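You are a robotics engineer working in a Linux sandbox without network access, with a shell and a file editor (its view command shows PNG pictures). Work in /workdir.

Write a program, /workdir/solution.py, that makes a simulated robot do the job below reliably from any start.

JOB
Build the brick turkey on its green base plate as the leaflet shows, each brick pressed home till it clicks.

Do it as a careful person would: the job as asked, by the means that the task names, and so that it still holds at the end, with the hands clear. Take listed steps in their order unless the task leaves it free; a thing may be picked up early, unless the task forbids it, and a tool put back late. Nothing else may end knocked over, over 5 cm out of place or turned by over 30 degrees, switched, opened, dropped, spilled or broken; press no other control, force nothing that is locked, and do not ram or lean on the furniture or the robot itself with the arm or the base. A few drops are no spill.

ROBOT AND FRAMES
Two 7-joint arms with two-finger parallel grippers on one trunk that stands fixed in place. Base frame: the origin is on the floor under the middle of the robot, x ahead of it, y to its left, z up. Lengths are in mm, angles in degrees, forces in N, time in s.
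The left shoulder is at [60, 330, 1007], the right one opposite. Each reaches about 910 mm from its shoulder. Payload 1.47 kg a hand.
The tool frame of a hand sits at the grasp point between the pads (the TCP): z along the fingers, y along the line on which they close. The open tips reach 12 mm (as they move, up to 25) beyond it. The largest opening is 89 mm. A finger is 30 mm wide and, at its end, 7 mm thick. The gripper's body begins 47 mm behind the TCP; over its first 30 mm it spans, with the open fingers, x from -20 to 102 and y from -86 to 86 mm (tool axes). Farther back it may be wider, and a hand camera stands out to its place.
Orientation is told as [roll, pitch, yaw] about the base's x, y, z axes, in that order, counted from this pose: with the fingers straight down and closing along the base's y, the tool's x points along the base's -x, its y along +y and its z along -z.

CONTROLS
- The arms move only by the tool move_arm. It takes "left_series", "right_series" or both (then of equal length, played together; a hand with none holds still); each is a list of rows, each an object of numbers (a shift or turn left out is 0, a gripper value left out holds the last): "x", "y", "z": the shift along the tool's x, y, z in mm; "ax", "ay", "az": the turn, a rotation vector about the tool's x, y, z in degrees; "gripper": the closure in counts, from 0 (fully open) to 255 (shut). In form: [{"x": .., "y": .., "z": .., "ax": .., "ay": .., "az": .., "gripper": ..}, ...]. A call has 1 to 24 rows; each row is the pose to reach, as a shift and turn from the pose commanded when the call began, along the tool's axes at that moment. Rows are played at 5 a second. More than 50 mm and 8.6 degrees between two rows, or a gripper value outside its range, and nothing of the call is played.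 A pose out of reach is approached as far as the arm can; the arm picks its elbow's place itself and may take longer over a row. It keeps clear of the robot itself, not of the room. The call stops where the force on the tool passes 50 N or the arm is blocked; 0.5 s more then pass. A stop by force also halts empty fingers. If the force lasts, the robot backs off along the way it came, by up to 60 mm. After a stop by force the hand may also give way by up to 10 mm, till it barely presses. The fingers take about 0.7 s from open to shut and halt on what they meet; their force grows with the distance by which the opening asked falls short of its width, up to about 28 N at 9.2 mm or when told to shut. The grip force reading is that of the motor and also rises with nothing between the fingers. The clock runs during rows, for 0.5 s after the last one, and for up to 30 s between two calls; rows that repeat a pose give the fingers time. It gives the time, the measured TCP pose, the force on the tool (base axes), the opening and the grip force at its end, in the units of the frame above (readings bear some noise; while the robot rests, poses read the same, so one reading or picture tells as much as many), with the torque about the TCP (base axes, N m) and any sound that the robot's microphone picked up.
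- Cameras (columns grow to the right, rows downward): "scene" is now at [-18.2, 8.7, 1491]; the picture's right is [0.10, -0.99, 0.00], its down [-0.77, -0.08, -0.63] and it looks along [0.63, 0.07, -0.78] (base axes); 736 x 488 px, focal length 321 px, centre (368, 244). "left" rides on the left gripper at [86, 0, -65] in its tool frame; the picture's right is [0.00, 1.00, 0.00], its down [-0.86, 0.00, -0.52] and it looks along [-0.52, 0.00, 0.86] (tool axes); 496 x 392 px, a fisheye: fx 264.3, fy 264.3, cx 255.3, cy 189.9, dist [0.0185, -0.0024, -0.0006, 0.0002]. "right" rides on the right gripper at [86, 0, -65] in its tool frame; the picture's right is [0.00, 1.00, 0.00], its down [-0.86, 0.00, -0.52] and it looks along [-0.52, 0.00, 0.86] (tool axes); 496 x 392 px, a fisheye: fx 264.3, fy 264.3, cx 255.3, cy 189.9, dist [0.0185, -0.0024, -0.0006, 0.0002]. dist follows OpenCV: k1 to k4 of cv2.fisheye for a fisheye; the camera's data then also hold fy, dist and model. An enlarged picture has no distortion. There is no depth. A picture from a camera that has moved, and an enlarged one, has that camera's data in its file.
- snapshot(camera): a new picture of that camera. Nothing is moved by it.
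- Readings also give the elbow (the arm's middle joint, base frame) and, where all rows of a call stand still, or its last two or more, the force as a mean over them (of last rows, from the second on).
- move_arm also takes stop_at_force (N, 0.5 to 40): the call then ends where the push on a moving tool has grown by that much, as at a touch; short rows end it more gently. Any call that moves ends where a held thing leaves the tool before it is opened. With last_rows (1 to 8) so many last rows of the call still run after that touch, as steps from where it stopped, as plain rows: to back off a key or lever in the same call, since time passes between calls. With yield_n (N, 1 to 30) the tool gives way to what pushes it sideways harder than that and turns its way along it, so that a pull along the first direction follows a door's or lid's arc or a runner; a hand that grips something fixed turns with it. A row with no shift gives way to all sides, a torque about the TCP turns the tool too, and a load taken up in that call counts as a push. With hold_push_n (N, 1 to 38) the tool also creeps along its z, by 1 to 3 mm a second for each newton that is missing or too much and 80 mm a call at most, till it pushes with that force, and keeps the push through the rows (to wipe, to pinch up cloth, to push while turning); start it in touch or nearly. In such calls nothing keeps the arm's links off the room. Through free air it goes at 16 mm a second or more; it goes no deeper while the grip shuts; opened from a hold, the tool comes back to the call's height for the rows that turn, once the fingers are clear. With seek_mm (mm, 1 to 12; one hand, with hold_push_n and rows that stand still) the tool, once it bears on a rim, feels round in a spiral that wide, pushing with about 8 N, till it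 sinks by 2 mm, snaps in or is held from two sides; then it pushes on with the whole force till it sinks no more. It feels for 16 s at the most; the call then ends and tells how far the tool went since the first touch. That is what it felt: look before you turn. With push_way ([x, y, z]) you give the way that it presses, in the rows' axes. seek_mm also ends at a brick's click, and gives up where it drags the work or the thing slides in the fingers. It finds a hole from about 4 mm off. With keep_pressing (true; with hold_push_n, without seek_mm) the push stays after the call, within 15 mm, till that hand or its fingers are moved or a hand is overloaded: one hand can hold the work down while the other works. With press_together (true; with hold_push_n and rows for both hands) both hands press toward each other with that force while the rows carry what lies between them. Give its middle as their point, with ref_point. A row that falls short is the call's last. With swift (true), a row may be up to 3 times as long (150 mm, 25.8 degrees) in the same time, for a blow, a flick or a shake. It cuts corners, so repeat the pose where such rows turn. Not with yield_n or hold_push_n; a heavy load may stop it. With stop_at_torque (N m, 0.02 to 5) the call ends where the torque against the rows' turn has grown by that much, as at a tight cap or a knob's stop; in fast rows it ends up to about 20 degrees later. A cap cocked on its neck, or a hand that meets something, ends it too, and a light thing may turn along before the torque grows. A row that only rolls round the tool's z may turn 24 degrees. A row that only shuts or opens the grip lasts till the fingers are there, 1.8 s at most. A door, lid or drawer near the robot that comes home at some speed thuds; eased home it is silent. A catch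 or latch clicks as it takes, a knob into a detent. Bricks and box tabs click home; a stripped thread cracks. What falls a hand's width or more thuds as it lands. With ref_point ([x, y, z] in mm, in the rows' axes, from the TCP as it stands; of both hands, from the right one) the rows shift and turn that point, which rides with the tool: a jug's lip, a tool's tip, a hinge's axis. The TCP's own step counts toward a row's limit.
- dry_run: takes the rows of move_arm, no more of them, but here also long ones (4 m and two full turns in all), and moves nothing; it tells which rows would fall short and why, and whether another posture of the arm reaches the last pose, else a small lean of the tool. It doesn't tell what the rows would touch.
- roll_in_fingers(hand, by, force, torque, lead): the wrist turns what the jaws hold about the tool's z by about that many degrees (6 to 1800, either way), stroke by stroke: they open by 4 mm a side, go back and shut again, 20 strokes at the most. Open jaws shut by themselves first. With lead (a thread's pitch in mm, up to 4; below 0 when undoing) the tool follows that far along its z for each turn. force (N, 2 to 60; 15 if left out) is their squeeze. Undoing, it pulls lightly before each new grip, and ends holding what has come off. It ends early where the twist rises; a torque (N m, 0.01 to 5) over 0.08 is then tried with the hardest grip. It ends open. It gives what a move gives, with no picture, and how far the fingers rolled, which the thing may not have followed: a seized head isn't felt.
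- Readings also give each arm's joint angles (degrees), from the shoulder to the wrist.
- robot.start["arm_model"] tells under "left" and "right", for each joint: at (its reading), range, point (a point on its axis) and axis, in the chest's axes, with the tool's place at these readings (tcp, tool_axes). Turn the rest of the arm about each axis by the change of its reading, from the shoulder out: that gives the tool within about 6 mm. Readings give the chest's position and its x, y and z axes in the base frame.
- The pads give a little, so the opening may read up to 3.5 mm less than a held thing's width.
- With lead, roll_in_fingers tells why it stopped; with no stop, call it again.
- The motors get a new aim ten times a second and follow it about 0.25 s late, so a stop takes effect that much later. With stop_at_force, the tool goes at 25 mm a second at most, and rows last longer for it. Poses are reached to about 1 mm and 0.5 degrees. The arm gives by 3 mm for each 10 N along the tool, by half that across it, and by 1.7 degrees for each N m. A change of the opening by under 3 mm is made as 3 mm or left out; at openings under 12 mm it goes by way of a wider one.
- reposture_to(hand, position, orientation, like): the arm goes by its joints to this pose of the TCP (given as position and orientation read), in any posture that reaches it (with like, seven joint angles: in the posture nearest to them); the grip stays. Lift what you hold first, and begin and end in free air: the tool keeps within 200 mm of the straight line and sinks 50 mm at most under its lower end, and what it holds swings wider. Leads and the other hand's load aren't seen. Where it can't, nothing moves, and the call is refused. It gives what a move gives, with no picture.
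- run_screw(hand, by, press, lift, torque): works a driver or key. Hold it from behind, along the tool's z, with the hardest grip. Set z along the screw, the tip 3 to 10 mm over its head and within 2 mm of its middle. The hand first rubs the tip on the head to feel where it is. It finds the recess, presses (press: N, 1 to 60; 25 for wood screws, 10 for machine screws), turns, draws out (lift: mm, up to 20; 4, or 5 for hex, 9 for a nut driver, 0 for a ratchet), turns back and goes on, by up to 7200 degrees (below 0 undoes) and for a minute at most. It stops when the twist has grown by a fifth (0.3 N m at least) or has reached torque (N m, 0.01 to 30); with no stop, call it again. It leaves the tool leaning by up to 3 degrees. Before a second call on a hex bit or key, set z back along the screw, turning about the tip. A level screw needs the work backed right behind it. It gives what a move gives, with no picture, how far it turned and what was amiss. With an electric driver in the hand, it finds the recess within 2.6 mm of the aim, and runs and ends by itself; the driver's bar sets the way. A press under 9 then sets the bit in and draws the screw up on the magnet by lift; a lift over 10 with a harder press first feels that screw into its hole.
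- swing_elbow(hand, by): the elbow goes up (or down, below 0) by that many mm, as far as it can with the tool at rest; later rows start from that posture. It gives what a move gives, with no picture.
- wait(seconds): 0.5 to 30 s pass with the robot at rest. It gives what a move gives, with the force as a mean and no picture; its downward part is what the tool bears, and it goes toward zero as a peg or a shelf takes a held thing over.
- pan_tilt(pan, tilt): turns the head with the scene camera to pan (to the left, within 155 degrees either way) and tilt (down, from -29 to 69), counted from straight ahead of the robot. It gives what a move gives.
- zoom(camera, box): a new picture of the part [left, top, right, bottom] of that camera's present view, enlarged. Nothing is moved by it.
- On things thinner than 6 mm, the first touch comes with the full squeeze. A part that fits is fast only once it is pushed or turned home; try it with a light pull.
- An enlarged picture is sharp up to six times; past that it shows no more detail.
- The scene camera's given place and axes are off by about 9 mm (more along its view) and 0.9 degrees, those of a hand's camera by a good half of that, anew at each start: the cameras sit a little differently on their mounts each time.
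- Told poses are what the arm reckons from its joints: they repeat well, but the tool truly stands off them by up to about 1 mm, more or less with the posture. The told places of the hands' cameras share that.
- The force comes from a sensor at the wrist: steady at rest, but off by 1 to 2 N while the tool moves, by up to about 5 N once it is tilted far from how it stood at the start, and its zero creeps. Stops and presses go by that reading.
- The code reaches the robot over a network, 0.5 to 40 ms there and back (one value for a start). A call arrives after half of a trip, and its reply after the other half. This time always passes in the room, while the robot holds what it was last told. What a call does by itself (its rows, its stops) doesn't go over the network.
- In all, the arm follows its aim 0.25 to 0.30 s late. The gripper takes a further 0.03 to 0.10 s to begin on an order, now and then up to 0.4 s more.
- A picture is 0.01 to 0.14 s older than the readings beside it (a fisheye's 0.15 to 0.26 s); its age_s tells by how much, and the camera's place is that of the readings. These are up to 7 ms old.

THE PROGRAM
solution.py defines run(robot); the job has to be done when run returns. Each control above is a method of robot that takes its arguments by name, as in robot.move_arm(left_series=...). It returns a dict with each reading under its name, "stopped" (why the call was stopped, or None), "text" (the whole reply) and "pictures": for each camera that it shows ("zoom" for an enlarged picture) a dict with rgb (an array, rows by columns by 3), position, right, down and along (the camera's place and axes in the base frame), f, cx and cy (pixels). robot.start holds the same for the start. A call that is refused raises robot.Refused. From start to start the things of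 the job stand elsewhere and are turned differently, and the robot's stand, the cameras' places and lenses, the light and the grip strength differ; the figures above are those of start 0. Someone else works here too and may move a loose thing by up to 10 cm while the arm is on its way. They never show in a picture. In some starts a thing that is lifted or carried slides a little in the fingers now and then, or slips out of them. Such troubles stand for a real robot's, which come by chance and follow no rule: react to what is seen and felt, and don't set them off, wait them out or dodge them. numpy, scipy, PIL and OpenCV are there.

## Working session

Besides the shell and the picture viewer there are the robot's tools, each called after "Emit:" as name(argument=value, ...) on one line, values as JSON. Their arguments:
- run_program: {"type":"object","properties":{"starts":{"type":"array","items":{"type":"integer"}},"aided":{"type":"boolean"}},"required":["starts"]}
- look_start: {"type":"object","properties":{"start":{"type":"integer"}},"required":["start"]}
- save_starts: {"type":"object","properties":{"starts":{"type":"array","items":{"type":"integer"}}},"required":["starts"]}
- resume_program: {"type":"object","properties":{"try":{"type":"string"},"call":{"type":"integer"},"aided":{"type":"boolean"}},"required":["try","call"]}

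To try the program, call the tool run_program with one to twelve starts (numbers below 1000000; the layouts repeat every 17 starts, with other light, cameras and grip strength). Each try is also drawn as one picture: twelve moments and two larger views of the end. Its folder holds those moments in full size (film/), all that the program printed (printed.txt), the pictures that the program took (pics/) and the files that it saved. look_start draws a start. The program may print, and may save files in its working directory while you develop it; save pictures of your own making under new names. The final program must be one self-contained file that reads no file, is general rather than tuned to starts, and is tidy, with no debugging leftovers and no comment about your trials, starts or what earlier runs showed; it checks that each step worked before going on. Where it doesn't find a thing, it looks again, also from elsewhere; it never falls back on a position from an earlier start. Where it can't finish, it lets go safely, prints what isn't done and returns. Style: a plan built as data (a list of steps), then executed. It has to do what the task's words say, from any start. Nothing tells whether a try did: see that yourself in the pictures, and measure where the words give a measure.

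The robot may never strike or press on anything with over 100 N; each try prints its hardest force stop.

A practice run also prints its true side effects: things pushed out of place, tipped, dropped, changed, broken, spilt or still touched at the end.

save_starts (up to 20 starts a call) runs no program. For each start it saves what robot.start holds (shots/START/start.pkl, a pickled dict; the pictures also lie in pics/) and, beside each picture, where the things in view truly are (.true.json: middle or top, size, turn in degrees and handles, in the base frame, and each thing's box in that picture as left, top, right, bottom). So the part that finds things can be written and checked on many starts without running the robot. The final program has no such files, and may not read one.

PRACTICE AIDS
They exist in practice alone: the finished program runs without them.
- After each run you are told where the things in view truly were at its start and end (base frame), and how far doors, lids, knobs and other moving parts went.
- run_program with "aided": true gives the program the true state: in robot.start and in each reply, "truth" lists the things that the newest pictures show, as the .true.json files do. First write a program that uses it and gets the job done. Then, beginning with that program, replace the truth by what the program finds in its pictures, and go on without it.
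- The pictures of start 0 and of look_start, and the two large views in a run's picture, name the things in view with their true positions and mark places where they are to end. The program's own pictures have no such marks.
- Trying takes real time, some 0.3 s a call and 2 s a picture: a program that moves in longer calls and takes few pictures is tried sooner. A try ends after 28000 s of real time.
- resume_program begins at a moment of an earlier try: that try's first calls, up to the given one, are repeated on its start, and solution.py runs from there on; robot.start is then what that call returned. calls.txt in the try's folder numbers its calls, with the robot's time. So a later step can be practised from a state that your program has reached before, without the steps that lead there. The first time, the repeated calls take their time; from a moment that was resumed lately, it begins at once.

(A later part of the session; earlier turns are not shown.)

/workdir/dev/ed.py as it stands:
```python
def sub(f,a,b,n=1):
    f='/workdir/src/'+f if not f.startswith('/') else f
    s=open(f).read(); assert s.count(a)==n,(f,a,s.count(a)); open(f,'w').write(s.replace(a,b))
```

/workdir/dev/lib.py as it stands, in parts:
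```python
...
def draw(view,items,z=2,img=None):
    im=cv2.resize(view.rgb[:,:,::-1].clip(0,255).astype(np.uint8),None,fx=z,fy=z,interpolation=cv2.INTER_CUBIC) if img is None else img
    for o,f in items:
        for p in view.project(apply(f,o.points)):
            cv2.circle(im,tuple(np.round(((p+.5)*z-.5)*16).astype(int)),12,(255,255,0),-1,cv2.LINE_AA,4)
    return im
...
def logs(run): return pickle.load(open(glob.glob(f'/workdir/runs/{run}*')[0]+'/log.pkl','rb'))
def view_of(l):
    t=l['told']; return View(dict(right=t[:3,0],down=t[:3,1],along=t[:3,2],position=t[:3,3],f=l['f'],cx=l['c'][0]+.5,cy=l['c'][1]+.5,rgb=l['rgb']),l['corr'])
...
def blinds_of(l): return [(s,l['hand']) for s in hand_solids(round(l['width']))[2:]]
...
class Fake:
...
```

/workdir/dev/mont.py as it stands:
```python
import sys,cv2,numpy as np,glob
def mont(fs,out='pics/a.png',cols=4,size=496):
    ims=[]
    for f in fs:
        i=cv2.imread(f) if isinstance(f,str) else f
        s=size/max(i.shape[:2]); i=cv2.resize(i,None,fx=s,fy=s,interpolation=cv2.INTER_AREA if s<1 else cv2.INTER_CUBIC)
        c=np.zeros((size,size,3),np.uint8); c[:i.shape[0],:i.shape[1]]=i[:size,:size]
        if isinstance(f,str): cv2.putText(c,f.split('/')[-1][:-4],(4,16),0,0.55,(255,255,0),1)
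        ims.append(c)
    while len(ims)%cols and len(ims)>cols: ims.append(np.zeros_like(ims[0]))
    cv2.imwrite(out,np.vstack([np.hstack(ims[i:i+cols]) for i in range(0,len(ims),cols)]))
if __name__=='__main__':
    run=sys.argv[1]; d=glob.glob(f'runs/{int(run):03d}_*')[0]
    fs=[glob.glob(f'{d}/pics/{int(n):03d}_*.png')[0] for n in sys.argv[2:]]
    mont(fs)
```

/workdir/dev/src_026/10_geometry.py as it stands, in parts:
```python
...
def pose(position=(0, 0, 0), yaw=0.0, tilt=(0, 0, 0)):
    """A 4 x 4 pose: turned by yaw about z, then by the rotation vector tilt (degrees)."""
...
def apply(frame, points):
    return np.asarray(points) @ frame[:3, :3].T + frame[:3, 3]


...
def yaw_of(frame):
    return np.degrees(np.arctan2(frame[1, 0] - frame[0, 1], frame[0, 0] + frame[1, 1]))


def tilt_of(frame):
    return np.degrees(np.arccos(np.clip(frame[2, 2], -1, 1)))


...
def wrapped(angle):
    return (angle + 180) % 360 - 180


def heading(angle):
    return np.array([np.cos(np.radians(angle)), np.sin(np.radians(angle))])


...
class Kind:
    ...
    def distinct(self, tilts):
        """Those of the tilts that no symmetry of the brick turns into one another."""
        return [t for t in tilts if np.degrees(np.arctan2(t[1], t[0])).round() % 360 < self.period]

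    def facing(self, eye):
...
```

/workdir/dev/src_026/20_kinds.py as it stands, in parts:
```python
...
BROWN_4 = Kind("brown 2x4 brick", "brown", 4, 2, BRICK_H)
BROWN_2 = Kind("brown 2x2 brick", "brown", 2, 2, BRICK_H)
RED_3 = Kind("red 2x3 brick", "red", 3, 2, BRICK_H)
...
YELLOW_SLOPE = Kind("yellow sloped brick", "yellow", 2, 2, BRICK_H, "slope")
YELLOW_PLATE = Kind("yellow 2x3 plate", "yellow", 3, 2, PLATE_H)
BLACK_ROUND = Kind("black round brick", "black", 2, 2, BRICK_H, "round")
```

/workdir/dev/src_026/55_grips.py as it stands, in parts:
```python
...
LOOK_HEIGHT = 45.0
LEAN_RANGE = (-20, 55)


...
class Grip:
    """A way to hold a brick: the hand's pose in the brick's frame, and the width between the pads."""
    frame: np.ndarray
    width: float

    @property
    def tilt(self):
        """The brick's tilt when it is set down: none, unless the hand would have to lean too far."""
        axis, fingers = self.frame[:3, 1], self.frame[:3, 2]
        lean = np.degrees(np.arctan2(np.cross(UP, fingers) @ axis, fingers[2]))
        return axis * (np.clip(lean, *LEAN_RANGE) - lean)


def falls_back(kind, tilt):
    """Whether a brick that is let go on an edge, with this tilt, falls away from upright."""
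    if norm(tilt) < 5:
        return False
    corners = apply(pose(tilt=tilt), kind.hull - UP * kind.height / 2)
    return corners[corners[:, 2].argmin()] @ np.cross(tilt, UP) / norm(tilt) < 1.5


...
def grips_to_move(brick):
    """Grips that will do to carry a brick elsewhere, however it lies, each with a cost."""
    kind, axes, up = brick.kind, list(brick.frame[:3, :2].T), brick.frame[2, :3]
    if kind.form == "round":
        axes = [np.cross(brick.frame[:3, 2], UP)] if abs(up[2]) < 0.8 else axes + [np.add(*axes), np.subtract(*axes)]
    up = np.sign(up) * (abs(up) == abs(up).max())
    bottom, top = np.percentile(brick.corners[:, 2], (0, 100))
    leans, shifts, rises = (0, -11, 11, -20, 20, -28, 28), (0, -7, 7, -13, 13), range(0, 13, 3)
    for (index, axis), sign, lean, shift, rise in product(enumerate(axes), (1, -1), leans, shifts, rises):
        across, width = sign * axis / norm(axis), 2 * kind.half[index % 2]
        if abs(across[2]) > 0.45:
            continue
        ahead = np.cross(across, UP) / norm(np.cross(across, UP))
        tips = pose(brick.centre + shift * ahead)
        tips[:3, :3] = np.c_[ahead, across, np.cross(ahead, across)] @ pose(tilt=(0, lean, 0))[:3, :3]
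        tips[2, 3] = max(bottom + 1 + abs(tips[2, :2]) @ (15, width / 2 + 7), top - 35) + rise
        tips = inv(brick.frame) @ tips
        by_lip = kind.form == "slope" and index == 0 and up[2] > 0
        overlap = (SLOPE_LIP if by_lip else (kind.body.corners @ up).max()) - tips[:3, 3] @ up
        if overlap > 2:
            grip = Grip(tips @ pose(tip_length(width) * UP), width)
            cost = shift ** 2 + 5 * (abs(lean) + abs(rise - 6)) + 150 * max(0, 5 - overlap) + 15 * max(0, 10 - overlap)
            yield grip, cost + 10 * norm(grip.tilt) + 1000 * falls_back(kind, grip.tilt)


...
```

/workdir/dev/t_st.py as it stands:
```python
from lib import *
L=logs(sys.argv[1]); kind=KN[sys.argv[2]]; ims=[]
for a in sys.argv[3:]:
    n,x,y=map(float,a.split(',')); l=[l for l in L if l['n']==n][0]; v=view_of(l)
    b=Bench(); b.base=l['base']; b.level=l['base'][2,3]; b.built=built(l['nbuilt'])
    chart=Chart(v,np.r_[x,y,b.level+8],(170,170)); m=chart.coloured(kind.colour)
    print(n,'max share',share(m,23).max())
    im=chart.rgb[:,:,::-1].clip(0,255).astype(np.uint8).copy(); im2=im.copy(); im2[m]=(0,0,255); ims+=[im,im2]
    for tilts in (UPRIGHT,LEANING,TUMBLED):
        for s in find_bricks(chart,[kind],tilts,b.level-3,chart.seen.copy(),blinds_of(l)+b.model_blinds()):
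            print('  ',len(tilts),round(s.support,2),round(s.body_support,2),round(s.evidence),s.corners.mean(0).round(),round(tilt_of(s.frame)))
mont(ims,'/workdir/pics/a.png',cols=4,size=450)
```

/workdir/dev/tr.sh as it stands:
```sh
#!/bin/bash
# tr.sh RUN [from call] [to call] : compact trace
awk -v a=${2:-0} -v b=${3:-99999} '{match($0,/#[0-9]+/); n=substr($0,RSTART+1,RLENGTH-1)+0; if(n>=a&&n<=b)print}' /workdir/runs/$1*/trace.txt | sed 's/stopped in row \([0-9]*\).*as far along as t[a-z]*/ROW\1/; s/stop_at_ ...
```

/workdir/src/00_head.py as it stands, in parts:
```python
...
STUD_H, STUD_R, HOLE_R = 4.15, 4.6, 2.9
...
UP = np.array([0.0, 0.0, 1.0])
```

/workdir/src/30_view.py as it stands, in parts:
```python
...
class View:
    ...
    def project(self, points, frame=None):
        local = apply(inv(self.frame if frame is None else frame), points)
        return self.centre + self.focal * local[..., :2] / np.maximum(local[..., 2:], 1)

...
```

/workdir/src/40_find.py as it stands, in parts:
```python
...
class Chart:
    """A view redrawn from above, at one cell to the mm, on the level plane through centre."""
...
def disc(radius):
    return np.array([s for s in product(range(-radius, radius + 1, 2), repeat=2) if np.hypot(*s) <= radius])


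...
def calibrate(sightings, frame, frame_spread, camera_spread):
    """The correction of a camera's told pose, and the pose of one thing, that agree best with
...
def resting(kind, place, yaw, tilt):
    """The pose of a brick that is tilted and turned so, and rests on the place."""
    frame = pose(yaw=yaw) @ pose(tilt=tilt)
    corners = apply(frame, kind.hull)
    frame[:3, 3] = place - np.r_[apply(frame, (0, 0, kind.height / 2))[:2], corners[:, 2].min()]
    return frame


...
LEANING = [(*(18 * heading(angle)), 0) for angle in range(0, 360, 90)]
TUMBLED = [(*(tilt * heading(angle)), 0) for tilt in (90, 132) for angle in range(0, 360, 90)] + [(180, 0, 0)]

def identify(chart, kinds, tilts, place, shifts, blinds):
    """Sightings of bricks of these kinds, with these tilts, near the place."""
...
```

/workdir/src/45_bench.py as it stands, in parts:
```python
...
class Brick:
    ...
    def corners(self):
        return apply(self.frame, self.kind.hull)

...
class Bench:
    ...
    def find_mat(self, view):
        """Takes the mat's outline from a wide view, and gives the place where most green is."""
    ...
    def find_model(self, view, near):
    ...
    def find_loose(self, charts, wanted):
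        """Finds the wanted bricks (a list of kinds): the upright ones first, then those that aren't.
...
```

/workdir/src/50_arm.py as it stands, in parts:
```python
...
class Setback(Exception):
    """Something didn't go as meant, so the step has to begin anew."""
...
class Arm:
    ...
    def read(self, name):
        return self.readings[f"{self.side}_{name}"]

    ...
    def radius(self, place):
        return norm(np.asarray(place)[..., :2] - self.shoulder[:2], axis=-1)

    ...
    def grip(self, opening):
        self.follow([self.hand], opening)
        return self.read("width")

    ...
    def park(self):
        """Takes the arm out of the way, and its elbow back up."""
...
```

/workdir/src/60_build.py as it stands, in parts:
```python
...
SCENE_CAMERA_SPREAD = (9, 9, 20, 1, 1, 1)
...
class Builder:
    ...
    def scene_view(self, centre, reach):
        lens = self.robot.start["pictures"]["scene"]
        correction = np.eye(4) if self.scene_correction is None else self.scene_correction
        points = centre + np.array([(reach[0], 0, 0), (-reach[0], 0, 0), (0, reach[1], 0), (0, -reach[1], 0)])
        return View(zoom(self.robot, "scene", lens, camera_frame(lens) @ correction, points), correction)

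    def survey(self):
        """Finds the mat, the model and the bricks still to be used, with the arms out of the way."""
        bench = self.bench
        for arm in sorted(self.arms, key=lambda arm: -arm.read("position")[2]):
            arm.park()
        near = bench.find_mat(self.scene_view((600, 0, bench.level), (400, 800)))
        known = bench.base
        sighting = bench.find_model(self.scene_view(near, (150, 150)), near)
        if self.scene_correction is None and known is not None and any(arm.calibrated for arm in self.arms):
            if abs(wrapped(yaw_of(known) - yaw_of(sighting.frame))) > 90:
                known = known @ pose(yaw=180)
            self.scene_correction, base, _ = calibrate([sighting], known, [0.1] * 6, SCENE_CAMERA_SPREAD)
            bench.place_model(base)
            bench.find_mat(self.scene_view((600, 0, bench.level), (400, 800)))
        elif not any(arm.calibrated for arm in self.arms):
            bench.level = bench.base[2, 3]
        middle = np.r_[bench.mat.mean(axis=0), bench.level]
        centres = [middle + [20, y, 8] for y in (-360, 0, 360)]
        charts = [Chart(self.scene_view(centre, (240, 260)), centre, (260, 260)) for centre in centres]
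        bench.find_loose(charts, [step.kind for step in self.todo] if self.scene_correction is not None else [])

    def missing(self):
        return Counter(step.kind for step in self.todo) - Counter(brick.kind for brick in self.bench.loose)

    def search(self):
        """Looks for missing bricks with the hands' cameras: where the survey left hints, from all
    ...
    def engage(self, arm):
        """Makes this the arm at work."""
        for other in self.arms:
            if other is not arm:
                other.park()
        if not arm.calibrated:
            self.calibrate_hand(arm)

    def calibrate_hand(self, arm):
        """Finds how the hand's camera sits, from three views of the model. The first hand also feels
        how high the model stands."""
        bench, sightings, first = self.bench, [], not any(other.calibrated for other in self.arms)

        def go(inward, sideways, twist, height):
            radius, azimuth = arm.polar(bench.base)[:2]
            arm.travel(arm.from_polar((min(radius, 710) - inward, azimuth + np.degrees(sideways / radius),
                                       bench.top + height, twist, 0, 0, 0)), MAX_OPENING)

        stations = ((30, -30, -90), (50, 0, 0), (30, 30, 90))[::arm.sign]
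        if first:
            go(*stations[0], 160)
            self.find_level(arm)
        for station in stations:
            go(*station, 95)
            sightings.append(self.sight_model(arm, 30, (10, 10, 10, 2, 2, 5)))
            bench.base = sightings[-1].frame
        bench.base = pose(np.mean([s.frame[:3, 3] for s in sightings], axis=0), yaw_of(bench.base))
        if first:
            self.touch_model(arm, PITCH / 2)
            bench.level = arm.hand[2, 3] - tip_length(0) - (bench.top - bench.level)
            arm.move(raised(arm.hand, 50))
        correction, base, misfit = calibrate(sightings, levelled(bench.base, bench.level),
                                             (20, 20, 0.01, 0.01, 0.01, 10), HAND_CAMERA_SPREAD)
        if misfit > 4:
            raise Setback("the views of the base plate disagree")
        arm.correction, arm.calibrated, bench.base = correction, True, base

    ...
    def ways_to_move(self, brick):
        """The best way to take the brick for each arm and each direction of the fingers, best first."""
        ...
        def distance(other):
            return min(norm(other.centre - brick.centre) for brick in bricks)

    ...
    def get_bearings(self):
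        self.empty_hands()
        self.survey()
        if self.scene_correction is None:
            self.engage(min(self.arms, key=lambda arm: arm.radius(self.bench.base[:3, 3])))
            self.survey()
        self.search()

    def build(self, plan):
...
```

View /workdir/pics/a.png

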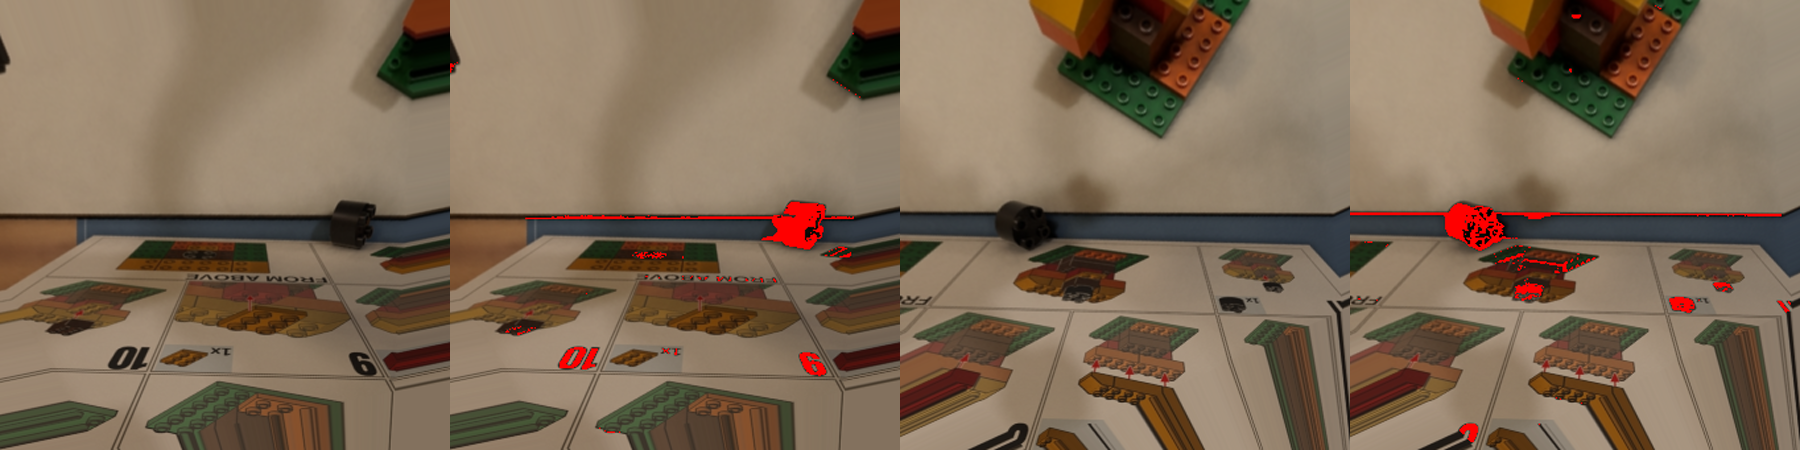

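```bash
cd /workdir && grep -H "isn't where\|didn't close\|met something\|nothing under\|disagree" runs/02[1-8]*/printed.txt | grep -v "028_start\(52\|58\|62\)" | cut -c6-150; echo; W=170 dev/tr.sh 028_start56 362 388 | grep -v "loose \(red\|ora\|bla\|brown\)" | cut -c1-150 | grep -v truth
```

```text
021_start15/printed.txt:[316 #188] step 4 (red 2x3 brick): the red 2x3 brick isn't where it was
021_start8/printed.txt:[364 #239] step 7 (yellow 2x4 brick): the fingers met something beside the yellow 2x4 brick
021_start8/printed.txt:[470 #319] step 8 (red 2x2 brick): the fingers met something beside the red 2x2 brick
023_start18/printed.txt:[90 #50] step 2 (orange 2x4 plate): the brown 2x4 brick isn't where it was
023_start18/printed.txt:[125 #66] step 2 (orange 2x4 plate): the fingers met something beside the brown 2x4 brick
023_start18/printed.txt:[161 #83] step 2 (orange 2x4 plate): the fingers met something beside the brown 2x4 brick
023_start18/printed.txt:[197 #100] step 2 (orange 2x4 plate): the fingers met something beside the brown 2x4 brick
023_start18/printed.txt:[234 #117] step 2 (orange 2x4 plate): the fingers met something beside the brown 2x4 brick
023_start19/printed.txt:[492 #328] step 11 (black round brick): the black round brick isn't where it was
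025_start24/printed.txt:[324 #143] step 3 (brown 2x4 brick): the brown 2x4 brick isn't where it was
025_start24/printed.txt:[403 #167] step 3 (brown 2x4 brick): the fingers didn't close on the brown 2x4 brick
025_start27/printed.txt:[538 #321] step 5 (brown 2x4 brick): the brown 2x4 brick isn't where it was
025_start27/printed.txt:[653 #376] step 5 (brown 2x4 brick): the brown 2x4 brick isn't where it was
025_start35/printed.txt:[612 #345] step 6 (orange 2x4 brick): the fingers didn't close on the orange 2x4 brick
025_start35/printed.txt:[877 #499] step 7 (yellow sloped brick): the yellow sloped brick isn't where it was
025_start35/printed.txt:[909 #515] step 7 (yellow sloped brick): the fingers met something beside the yellow sloped brick
025_start35/printed.txt:[946 #533] step 7 (yellow sloped brick): the fingers didn't close on the yellow sloped brick
025_start35/printed.txt:[1008 #574] step 7 (yellow sloped brick): the yellow sloped brick met something on its way down
026_start36/printed.txt:[393 #243] step 7 (yellow sloped brick): the yellow sloped brick isn't where it was
026_start42/printed.txt:[574 #370] step 10 (brown 2x2 brick): the brown 2x2 brick isn't where it was
026_start42/printed.txt:[610 #387] step 10 (brown 2x2 brick): the brown 2x2 brick isn't where it was
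026_start42/printed.txt:[676 #409] step 10 (brown 2x2 brick): the brown 2x2 brick isn't where it was
026_start42/printed.txt:[716 #425] step 10 (brown 2x2 brick): the brown 2x2 brick isn't where it was
026_start42/printed.txt:[763 #447] step 10 (brown 2x2 brick): the brown 2x2 brick isn't where it was
027_start49/printed.txt:[126 #73] step 2 (orange 2x4 plate): the model isn't where it was
027_start49/printed.txt:[1233 #652] step 11 (black round brick): the black round brick isn't where it was
027_start53/printed.txt:[445 #267] step 2 (orange 2x4 plate): the fingers didn't close on the orange 2x4 plate
027_start54/printed.txt:[480 #288] step 6 (orange 2x4 brick): the orange 2x4 brick isn't where it was
028_start56/printed.txt:[618 #376] step 9 (yellow 2x3 plate): the fingers didn't close on the yellow 2x3 plate
028_start57/printed.txt:[260 #175] step 4 (red 2x3 brick): the red 2x3 brick isn't where it was

[596 #362] move l 10 {'stop': 5.0} [518.3, -52.0, 832.8] [-0.1, -0.3, 98.8] F [0.2, -0.3, 0.6] w 31.6 27.5 
[597 #363] move l 2 [517.5, -49.8, 833.0] [0.0, -0.3, 98.8] F [0.2, -0.1, 0.3] w 31.6 28.2 
[598 #364] move l 2 [517.2, -49.3, 832.1] [0.1, 0.1, 99.3] F [0.0, -0.3, 0.4] w 31.6 28.1 
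[598 #364] settled [-0.17 -0.08 5.55 -0.29 -0.06 0.15]
[600 #365] move l 7 {'stop': 2.5} [517.3, -48.9, 828.8] [0.1, 0.2, 99.3] F [0.3, -0.2, -0.8] w 31.6 27.0 stopped in row 4 ( 
[600 #365] TOUCH [-0. 0.23 2.24 -0.39 -0.06 0.15]
[604 #366] move l 20 {'stop': 28.0} [517.7, -50.0, 825.6] [-0.4, 0.2, 99.3] F [-0.1, 0.4, 1.5] w 31.6 27.9 stopped in row 17 {'heard': 'click'}
[604 #366] PRESSED step 8 (red 2x2 brick) grip click True [ 0.51 -0.92 -0.95 -0.39 -0.56 0.15]
[605 #367] move l 1 [517.1, -50.4, 824.5] [-0.4, 0.2, 99.3] F [-0.2, 0.0, 0.4] w 39.7 0.0 
[606 #368] move l 1 [516.6, -49.2, 862.9] [-0.3, 0.2, 99.4] F [0.3, 0.1, -0.2] w 39.7 0.0 
[606 #368] home True [11.9, 34.0, 34.5, 94.1, -22.0, 58.4, -27.2]
[606 #368] do step 9 (yellow 2x3 plate)
[606 #368] pick
[606 #368] way left yellow 2x3 plate [523.4 448.4 741.5] yaw -145.5 tilt [0.6 0.1] cost 123 opening 43.4
[610 #369] move l 19 [518.6, 444.0, 812.2] [-0.6, 0.0, -145.5] F [0.2, -0.5, 0.7] w 43.7 0.1 
[611 #371] spot yellow 2x3 plate 1 ('0.85 0.85', [-1.6, 0.7, -0.9, -0.5, 0.0, -0.0], '[521.8 449.1 740.6] yaw -145.5 tilt [0.1 0.1]')
[612 #372] move l 1 [517.7, 445.6, 792.2] [-0.2, -0.1, -145.5] F [0.5, -0.2, 0.4] w 43.7 0.1 
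[615 #373] move l 11 {'stop': 3} [516.7, 445.4, 764.0] [-0.1, -0.1, -145.5] F [0.1, -0.4, 0.7] w 43.7 0.0 stopped in row 11 
[616 #374] move l 2 [517.1, 445.3, 766.8] [-0.2, -0.1, -145.5] F [0.1, -0.3, 0.4] w 43.7 0.0 
[616 #375] move l 1 [517.2, 445.4, 766.8] [-0.2, -0.1, -145.5] F [0.2, -0.4, 0.4] w 0.0 22.2 
[618 #376] move l 1 [517.1, 445.4, 766.8] [-0.2, -0.1, -145.5] F [0.1, -0.3, 0.5] w 42.8 0.1 
[618 #376] SETBACK in pick the fingers didn't close on the yellow 2x3 plate
[618 #376] empty
[618 #377] move l 2 [516.6, 445.5, 829.5] [-0.1, -0.1, -145.5] F [0.0, -0.5, 0.0] w 42.8 0.0 
[618 #377] survey
[622 #378] move l 12 [259.9, 500.0, 999.7] [-0.1, -0.1, 120.0] F [0.1, -0.3, 0.1] w 42.8 0.1 
[622 #380] spot green base plate 13 ('0.78 0.79', [0.1, -1.8, 1.3, 0.2, 0.2, 0.1], '[516.3 -44.2 749.6] yaw 9.3 tilt [0.3 0.2]')
[622 #383] base [516.3 -44.2 749.6] yaw 9.3 tilt [0.3 0.2] level 748.25 hints [] doubt []
[622 #383] loose yellow 2x3 plate [604.8 439.4 741.4] yaw 60.2 tilt [0.2 0.2]
[622 #383] do step 9 (yellow 2x3 plate)
[622 #383] relocate step 9 (yellow 2x3 plate)
[622 #383] pick
[622 #383] way left yellow 2x3 plate [604.8 439.4 741.4] yaw 60.2 tilt [0.2 0.2] cost 697 opening 38.4
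[631 #384] move l 13 [602.2, 432.9, 812.5] [0.1, 0.0, 60.3] F [0.4, -0.4, 0.7] w 38.1 0.2 
[632 #386] spot yellow 2x3 plate 1 ('0.90 0.95', [-1.6, 0.9, -1.4, 0.1, -0.2, 0.1], '[603.3 440.3 740. ] yaw 60.3 tilt [ 0.3 -0.1]')
[633 #387] move l 1 [599.3, 434.2, 790.4] [0.1, 0.0, 60.3] F [-0.3, -0.4, 0.2] w 38.1 0.0 
[636 #388] move l 10 {'stop': 3} [599.7, 434.1, 764.4] [0.1, 0.0, 60.3] F [0.2, -0.1, 0.9] w 38.1 0.1 stopped in row 10 
```

```bash
cd /workdir && grep -B14 -m1 "SETBACK" runs/027_start49/trace.txt | sed 's/  */ /g' | cut -c1-150 | grep -v loose; grep -A8 -m1 "SETBACK" runs/027_start49/trace.txt | grep base | cut -c1-150; grep -m2 " base " runs/027_start49/trace.txt | cut -c1-100
```

```text
[105 #62] move l 1 [560.4, 74.0, 779.5] [-0.2, -0.7, 21.4] F [0.2, -0.3, 2.7] w 31.6 27.8 
[105 #62] held [ -0.1 -0. -31.2] yaw -179.8 tilt [0.2 0.7] [-2.8, 36.9, 33.6, 105.7, -28.4, 45.3, -112.9]
[105 #62] set_down
[108 #63] move l 12 [759.9, 268.6, 799.3] [-0.1, -0.7, 21.4] F [-0.6, 0.0, -0.4] w 31.6 27.4 
[110 #64] move l 9 {'stop_at_force': 3} [760.7, 268.8, 779.9] [-0.1, -0.7, 21.5] F [-0.8, 0.2, 0.4] w 31.6 27.4 stopped in row 9 ( 
[111 #65] move l 1 [760.6, 268.8, 779.8] [-0.1, -0.7, 21.5] F [-0.6, 0.3, 0.2] w 41.6 0.1 
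[112 #66] move l 2 [760.3, 268.9, 824.6] [-0.1, -0.7, 21.5] F [-0.8, 0.2, -0.6] w 41.6 0.1 
[112 #66] touch
[115 #67] move l 11 [727.6, 90.7, 813.1] [0.1, 0.0, 70.1] F [-0.5, 0.0, -0.1] w 0.0 22.2 
[118 #68] move l 19 {'stop_at_force': 3} [727.8, 89.8, 783.0] [0.1, 0.0, 70.1] F [-0.7, 0.8, 0.7] w 0.0 21.9 stopped in row 12 
[122 #69] move l 20 {'hold_push_n': 8} [658.4, 27.3, 783.1] [-0.5, 0.0, 70.2] F [1.0, 0.6, 7.3] w 0.0 21.7 
[124 #70] move l 6 {'hold_push_n': 8} [632.4, 4.6, 783.0] [-0.6, -0.1, 70.3] F [1.6, 1.2, 7.8] w 0.0 21.6 
[125 #71] move l 2 [632.3, 5.0, 836.3] [-0.5, 0.0, 70.4] F [-0.5, 0.3, 0.0] w 88.3 0.2 
[126 #73] spot green base plate 1 None
[126 #73] SETBACK in do the model isn't where it was
[133 #78]   spot green base plate 1 ('0.86 0.92', [-11.5, 5.7, 1.4, -0.2, -0.1, -149.7], '[620.7  10.4 749.8] yaw 10.2 tilt [-0.1  0.1]')
[133 #81]   base [620.7  10.4 749.8] yaw 10.2 tilt [-0.1  0.1] level 748.35 hints [] doubt []
[12 #8]   spot green base plate 1 ('0.90 0.96', [-4.2, -0.5, 0.6, -0.0, -0.2, 159.9], '[719.3  96.5 
[12 #11]   base [719.3  96.5 750.6] yaw 159.9 tilt [ 0.1 -0. ] level 750.6120057312543 hints [array(
```

```bash
cd /workdir/dev && cat > /tmp/e3.py <<'EOF'
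from ed import sub
s=open('/workdir/src/60_build.py').read()
a=s.index('    def survey(self):'); b=s.index('    def missing(self):')
new='''    def survey(self, wanted):
        """Finds the mat, the model and the wanted bricks, with the arms out of the way.
        Gives the model's sighting."""
        bench = self.bench
        for arm in sorted(self.arms, key=lambda arm: -arm.read("position")[2]):
            arm.park()
        near = bench.find_mat(self.scene_view((600, 0, bench.level), (400, 800)))
        sighting = bench.find_model(self.scene_view(near, (150, 150)), near)
        if self.scene_correction is None:
            bench.level = bench.base[2, 3]
        middle = np.r_[bench.mat.mean(axis=0), bench.level]
        centres = [middle + [20, y, 8] for y in (-360, 0, 360)]
        bench.find_loose([Chart(self.scene_view(c, (240, 260)), c, (260, 260)) for c in centres], wanted)
        return sighting

'''
s=s[:a]+new+s[b:]
open('/workdir/src/60_build.py','w').write(s)
sub('60_build.py','''    def calibrate_hand(self, arm):
        """Finds how the hand's camera sits, from three views of the model. The first hand also feels
        how high the model stands."""
        bench, sightings, first = self.bench, [], not any(other.calibrated for other in self.arms)
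''','''    def calibrate_scene(self):
        """Finds how the head's camera sits, from where a hand finds the base plate, which has to
        stay put meanwhile."""
        bench = self.bench
        before = self.survey([])
        self.calibrate_hand(min(self.arms, key=lambda arm: arm.radius(bench.base[:3, 3])))
        known = bench.base
        after = self.survey([])
        if norm((after.frame - before.frame)[:2, 3]) > 5:
            for arm in self.arms:
                arm.calibrated = False
            raise Setback("the base plate was moved")
        if abs(wrapped(yaw_of(known) - yaw_of(after.frame))) > 90:
            known = known @ pose(yaw=180)
        self.scene_correction = calibrate([after], known, [0.1] * 6, SCENE_CAMERA_SPREAD)[0]
        bench.level = known[2, 3]

    def calibrate_hand(self, arm):
        """Finds how the hand's camera sits, from three views of the model. The first hand also feels
        how high the model stands."""
        bench, sightings, first = self.bench, [], self.scene_correction is None
''')
sub('60_build.py','''        self.survey()
        if self.scene_correction is None:
            self.engage(min(self.arms, key=lambda arm: arm.radius(self.bench.base[:3, 3])))
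            self.survey()
        self.search()
''','''        if self.scene_correction is None:
            self.calibrate_scene()
        self.survey([step.kind for step in self.todo])
        self.search()
''')
# round bricks roll
sub('10_geometry.py','''        """Those of the tilts that no symmetry of the brick turns into one another."""
        return [t for t in tilts if np.degrees(np.arctan2(t[1], t[0])).round() % 360 < self.period]
''','''        """Those of the tilts that no symmetry of the brick turns into one another. A round brick
        may have rolled on from there."""
        tilts = [t for t in tilts if np.degrees(np.arctan2(t[1], t[0])).round() % 360 < self.period]
        rolls = (22, 45, 67) if self.form == "round" else ()
        return tilts + [apply(pose(yaw=roll), t) for t, roll in product(tilts, rolls) if 45 < norm(t) < 180]
''')
sub('55_grips.py','''        """The brick's tilt when it is set down: none, unless the hand would have to lean too far."""
        axis, fingers = self.frame[:3, 1], self.frame[:3, 2]
        lean = np.degrees(np.arctan2(np.cross(UP, fingers) @ axis, fingers[2]))
        return axis * (np.clip(lean, *LEAN_RANGE) - lean)
''','''        """The brick's tilt when it is set down: none, unless the hand would have to lean too far,
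        or holds it by its top and bottom."""
        axis, fingers = self.frame[:3, 1], self.frame[:3, 2]
        if abs(axis[2]) > 0.9:
            return 90 * np.cross(fingers, UP)
        lean = wrapped(np.degrees(np.arctan2(np.cross(UP, fingers) @ axis, fingers[2])) - 30) + 30
        return axis * (np.clip(lean, *LEAN_RANGE) - lean)
''')
sub('55_grips.py','''    kind, axes, up = brick.kind, list(brick.frame[:3, :2].T), brick.frame[2, :3]
    if kind.form == "round":
        axes = [np.cross(brick.frame[:3, 2], UP)] if abs(up[2]) < 0.8 else axes + [np.add(*axes), np.subtract(*axes)]
    up = np.sign(up) * (abs(up) == abs(up).max())
    bottom, top = np.percentile(brick.corners[:, 2], (0, 100))
    leans, shifts, rises = (0, -11, 11, -20, 20, -28, 28), (0, -7, 7, -13, 13), range(0, 13, 3)
    for (index, axis), sign, lean, shift, rise in product(enumerate(axes), (1, -1), leans, shifts, rises):
        across, width = sign * axis / norm(axis), 2 * kind.half[index % 2]
        if abs(across[2]) > 0.45:
            continue
        ahead = np.cross(across, UP) / norm(np.cross(across, UP))
        tips = pose(brick.centre + shift * ahead)
''','''    kind, (x, y, z), up = brick.kind, brick.frame[:3, :3].T, brick.frame[2, :3]
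    spans = [(x, 2 * kind.half[0]), (y, 2 * kind.half[1])]
    if kind.form == "round":
        spans = [(axis, 2 * kind.radius) for axis in ([np.cross(z, UP)] if abs(z[2]) < 0.8 else [x, y, x + y, x - y])]
    spans.append((z, kind.height + STUD_H))
    up = np.sign(up) * (abs(up) == abs(up).max())
    bottom, top = np.percentile(brick.corners[:, 2], (0, 100))
    leans, shifts, rises = (0, -11, 11, -20, 20, -28, 28), (0, -7, 7, -13, 13), range(0, 13, 3)
    for (axis, width), sign, lean, shift, rise in product(spans, (1, -1), leans, shifts, rises):
        across = sign * axis / norm(axis)
        if abs(across[2]) > 0.45:
            continue
        ahead = np.cross(across, UP) / norm(np.cross(across, UP))
        tips = pose(brick.centre + STUD_H / 2 * z + shift * ahead)
''')
sub('55_grips.py','''by_lip = kind.form == "slope" and index == 0 and up[2] > 0''','''by_lip = kind.form == "slope" and axis is x and up[2] > 0''')
EOF
PYTHONPATH=. python3 /tmp/e3.py; python3 t_st.py 028_start53 "black round brick" 470,735.8,-193.8 479,735.8,-23.8 448,587,-2
cat > t_tip.py <<'EOF'
from lib import *
# quasi-static tipping: how many relocations till upright
B=Builder(Fake(22)); b=B.bench; b.level=748.; b.base=pose((560,-250,748),6.1); b.mat=np.array([[400,-400],[700,-400],[700,400],[400,400]],np.float32)
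def com(k):
    g=np.mgrid[-32:32.1:1,-16:16.1:1,0.5:20:1].reshape(3,-1).T; return g[k.body.distance(g)<0].mean(0)+[0,0,1]
def settle(k,f):
    c=com(k)
    for i in range(3000):
        R=f[:3,:3]; h=lambda R:(R@c)[2]-(k.hull@R.T)[:,2].min()
        cand=[pose(tilt=(*(0.5*heading(a)),0))[:3,:3]@R for a in range(0,360,15)]
        best=min(cand,key=h)
        if h(best)>h(R)-1e-6: break
        f=f.copy(); f[:3,:3]=best
    f[2,3]+=748-apply(f,k.hull)[:,2].min(); return f
for k in (YELLOW_SLOPE,BROWN_2,RED_3,BROWN_4,BLACK_ROUND,YELLOW_PLATE):
    seen=set()
    for t in TUMBLED+[(0,140,0)]:
        f=settle(k,resting(k,np.array([560,60,748.]),20,t)); key=tuple((f[2,:3]*4).round())
        if key in seen or tilt_of(f)<5: continue
        seen.add(key); seq=[round(tilt_of(f))]
        for i in range(6):
            br=Brick(k,f); b.loose=[br]; W=B.ways_to_move(br)
            if not W: seq.append('none'); break
            g=W[0].grip; seq.append(f'({norm(g.tilt):.0f})')
            f=settle(k,resting(k,np.array([560,60,748.]),20+70*i,g.tilt)); seq.append(round(tilt_of(f)))
            if tilt_of(f)<5: break
        print(k.name,np.round(t).astype(int).tolist(),*seq,flush=True)
EOF
python3 t_tip.py
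```

```text
470.0 max share 0.9168242
479.0 max share 0.8487713
   9 0.52 0.75 3 [738. -97. 771.] 122
448.0 max share 0.9754253
yellow sloped brick [90, 0, 0] 90 (7) 0
yellow sloped brick [0, 90, 0] 139 (56) 0
yellow sloped brick [-90, 0, 0] 90 (7) 0
yellow sloped brick [0, -90, 0] 90 (7) 0
yellow sloped brick [0, -132, 0] 126 (43) 0
brown 2x2 brick [90, 0, 0] 90 (7) 0
brown 2x2 brick [0, 90, 0] 90 (7) 0
brown 2x2 brick [-90, 0, 0] 90 (7) 0
brown 2x2 brick [0, -90, 0] 90 (7) 0
brown 2x2 brick [132, 0, 0] 127 (44) 0
brown 2x2 brick [0, 132, 0] 127 (44) 0
brown 2x2 brick [-132, 0, 0] 127 (44) 0
brown 2x2 brick [0, -132, 0] 127 (44) 0
brown 2x2 brick [180, 0, 0] 180 (97) 90 (7) 0
red 2x3 brick [90, 0, 0] 90 (7) 0
red 2x3 brick [0, 90, 0] 90 (7) 0
red 2x3 brick [-90, 0, 0] 90 (7) 0
red 2x3 brick [0, -90, 0] 90 (7) 0
red 2x3 brick [132, 0, 0] 132 (49) 0
red 2x3 brick [0, 132, 0] 180 (97) 90 (7) 0
red 2x3 brick [-132, 0, 0] 132 (49) 0
brown 2x4 brick [90, 0, 0] 90 (7) 0
brown 2x4 brick [0, 90, 0] 90 (7) 0
brown 2x4 brick [-90, 0, 0] 90 (7) 0
brown 2x4 brick [0, -90, 0] 90 (7) 0
brown 2x4 brick [132, 0, 0] 132 (49) 49 (0) 0
brown 2x4 brick [0, 132, 0] 180 (97) 90 (7) 0
brown 2x4 brick [-132, 0, 0] 132 (49) 49 (0) 0
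black round brick [90, 0, 0] 90 (7) 0
black round brick [0, 90, 0] 90 (7) 0
black round brick [-90, 0, 0] 90 (7) 0
black round brick [0, -90, 0] 90 (7) 0
black round brick [132, 0, 0] 127 (44) 0
black round brick [0, 132, 0] 127 (44) 0
black round brick [-132, 0, 0] 127 (44) 0
black round brick [0, -132, 0] 127 (44) 0
black round brick [180, 0, 0] 180 (97) 90 (7) 0
yellow 2x3 plate [90, 0, 0] 90 (7) 0
yellow 2x3 plate [0, 90, 0] 90 (7) 0
yellow 2x3 plate [-90, 0, 0] 90 (7) 0
yellow 2x3 plate [0, -90, 0] 90 (7) 0
yellow 2x3 plate [132, 0, 0] 180 (114) 180 (114) 180 (114) 180 (114) 180 (114) 180 (114) 180
```

```bash
cd /workdir/dev && cat > t_st2.py <<'EOF'
from lib import *
L=logs('028_start53'); kind=BLACK_ROUND; ims=[]
for n in (470,479,448):
    l=[l for l in L if l['n']==n][0]; v=view_of(l)
    place=np.array([737,-99,745.]); chart=Chart(v,place+[0,0,11],(100,100))
    S=sorted(identify(chart,[kind],TUMBLED,place,disc(12),blinds_of(l)),key=lambda s:-s.support)
    for s in S[:2]:
        print(n,round(s.support,2),round(s.body_support,2),s.corners.mean(0).round(),round(tilt_of(s.frame)),round(s.corners[:,2].min(),1))
        v2=view_of(dict(l,rgb=(l['rgb'].astype(float)*2.5).clip(0,255).astype(np.uint8)))
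        im=draw(v2,[(s.outline,s.frame)],z=6); c=(v.project(place+[0,0,18])*6).astype(int); im=cv2.copyMakeBorder(im,300,300,300,300,0); ims.append(im[c[1]+50:c[1]+550,c[0]+50:c[0]+550])
mont(ims,'/workdir/pics/a.png',cols=6,size=330)
EOF
python3 t_st2.py
```

```text
470 0.41 0.51 [736. -99. 760.] 136 740.7
470 0.41 0.44 [736. -99. 760.] 137 741.4
479 0.54 0.73 [737. -97. 768.] 124 748.9
479 0.53 0.75 [738. -97. 771.] 122 752.4
448 0.58 0.58 [732. -97. 762.] 143 744.3
448 0.57 0.57 [732. -97. 762.] 143 743.2
```

View /workdir/pics/a.png

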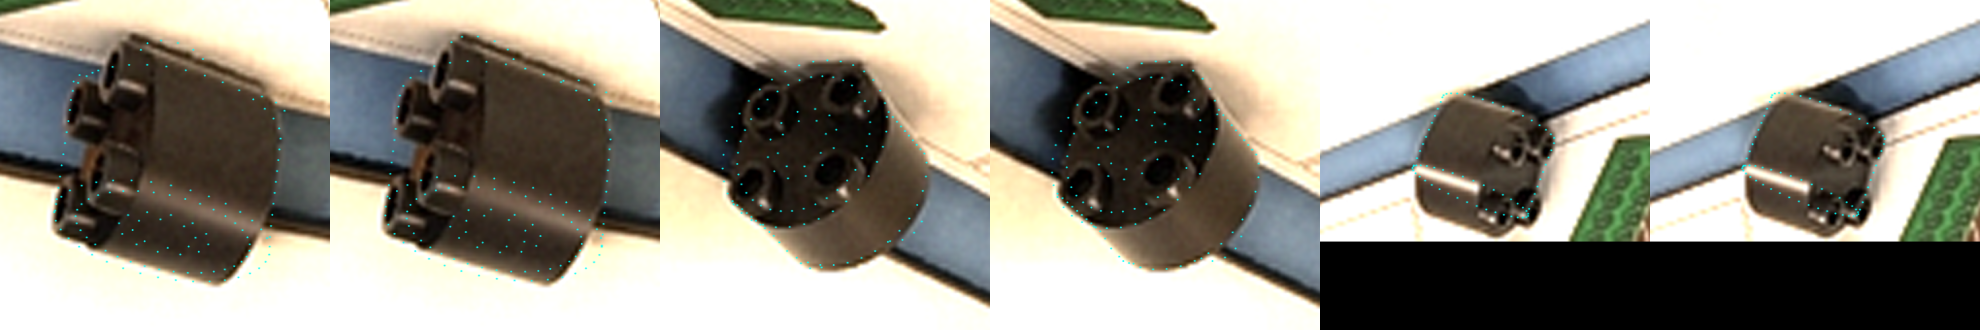

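```bash
cd /workdir/dev && cat > /tmp/e4.py <<'EOF'
from ed import sub
sub('40_find.py','for tilt in (90, 132) for','for tilt in (55, 90, 132) for')
sub('55_grips.py','''LEAN_RANGE = (-20, 55)
''','''LEAN_BACK, LEAN_OUT, LEAN_FAR_OUT = -20, 55, 72
''')
sub('55_grips.py','''    width: float

    @property
    def tilt''','''    width: float
    lean_limit: float = LEAN_OUT

    @property
    def tilt''')
sub('55_grips.py','np.clip(lean, *LEAN_RANGE)','np.clip(lean, LEAN_BACK, self.lean_limit)')
sub('55_grips.py','''            yield grip, cost + 10 * norm(grip.tilt) + 1000 * falls_back(kind, grip.tilt)
''','''            if falls_back(kind, grip.tilt):
                grip.lean_limit, cost = LEAN_FAR_OUT, cost + 400
            yield grip, cost + 10 * norm(grip.tilt) + 1000 * falls_back(kind, grip.tilt)
''')
EOF
PYTHONPATH=. python3 /tmp/e4.py; python3 t_st2.py;  python3 t_st.py 028_start53 "black round brick" 470,735.8,-193.8 479,735.8,-23.8 448,587,-2; sed -i 's/YELLOW_SLOPE,BROWN_2,RED_3,BROWN_4,BLACK_ROUND,YELLOW_PLATE/YELLOW_PLATE,ORANGE_PLATE,YELLOW_SLOPE,BROWN_4/' t_tip.py; python3 t_tip.py
```

```text
470 0.46 0.46 [735. -98. 758.] 56 738.6
470 0.44 0.44 [ 741. -101.  768.] 63 749.4
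479 0.71 0.79 [ 736. -100.  759.] 61 740.3
479 0.71 0.78 [ 736. -100.  760.] 61 740.5
448 0.65 0.71 [ 737. -100.  762.] 62 743.1
448 0.64 0.71 [ 737. -100.  762.] 63 742.6
470.0 max share 0.9168242
479.0 max share 0.8487713
   13 0.71 0.82 29 [ 736. -100.  761.] 61
448.0 max share 0.9754253
yellow 2x3 plate [90, 0, 0] 90 (7) 0
yellow 2x3 plate [0, 90, 0] 90 (7) 0
yellow 2x3 plate [-90, 0, 0] 90 (7) 0
yellow 2x3 plate [0, -90, 0] 90 (7) 0
yellow 2x3 plate [132, 0, 0] 180 (97) 97 (14) 0
orange 2x4 plate [90, 0, 0] 90 (7) 0
orange 2x4 plate [0, 90, 0] 90 (7) 0
orange 2x4 plate [-90, 0, 0] 90 (7) 0
orange 2x4 plate [0, -90, 0] 90 (7) 0
orange 2x4 plate [132, 0, 0] 180 (80) 0
yellow sloped brick [55, 0, 0] 55 (0) 0
yellow sloped brick [0, -55, 0] 55 (0) 0
yellow sloped brick [90, 0, 0] 90 (7) 0
yellow sloped brick [0, 90, 0] 139 (39) 0
yellow sloped brick [-90, 0, 0] 90 (7) 0
yellow sloped brick [0, -90, 0] 90 (7) 0
yellow sloped brick [0, -132, 0] 126 (43) 0
brown 2x4 brick [55, 0, 0] 55 (0) 0
brown 2x4 brick [-55, 0, 0] 55 (0) 0
brown 2x4 brick [90, 0, 0] 90 (7) 0
brown 2x4 brick [0, 90, 0] 90 (7) 0
brown 2x4 brick [-90, 0, 0] 90 (7) 0
brown 2x4 brick [0, -90, 0] 90 (7) 0
brown 2x4 brick [132, 0, 0] 132 (49) 49 (0) 0
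brown 2x4 brick [0, 132, 0] 180 (97) 90 (7) 0
brown 2x4 brick [-132, 0, 0] 132 (49) 49 (0) 0
```

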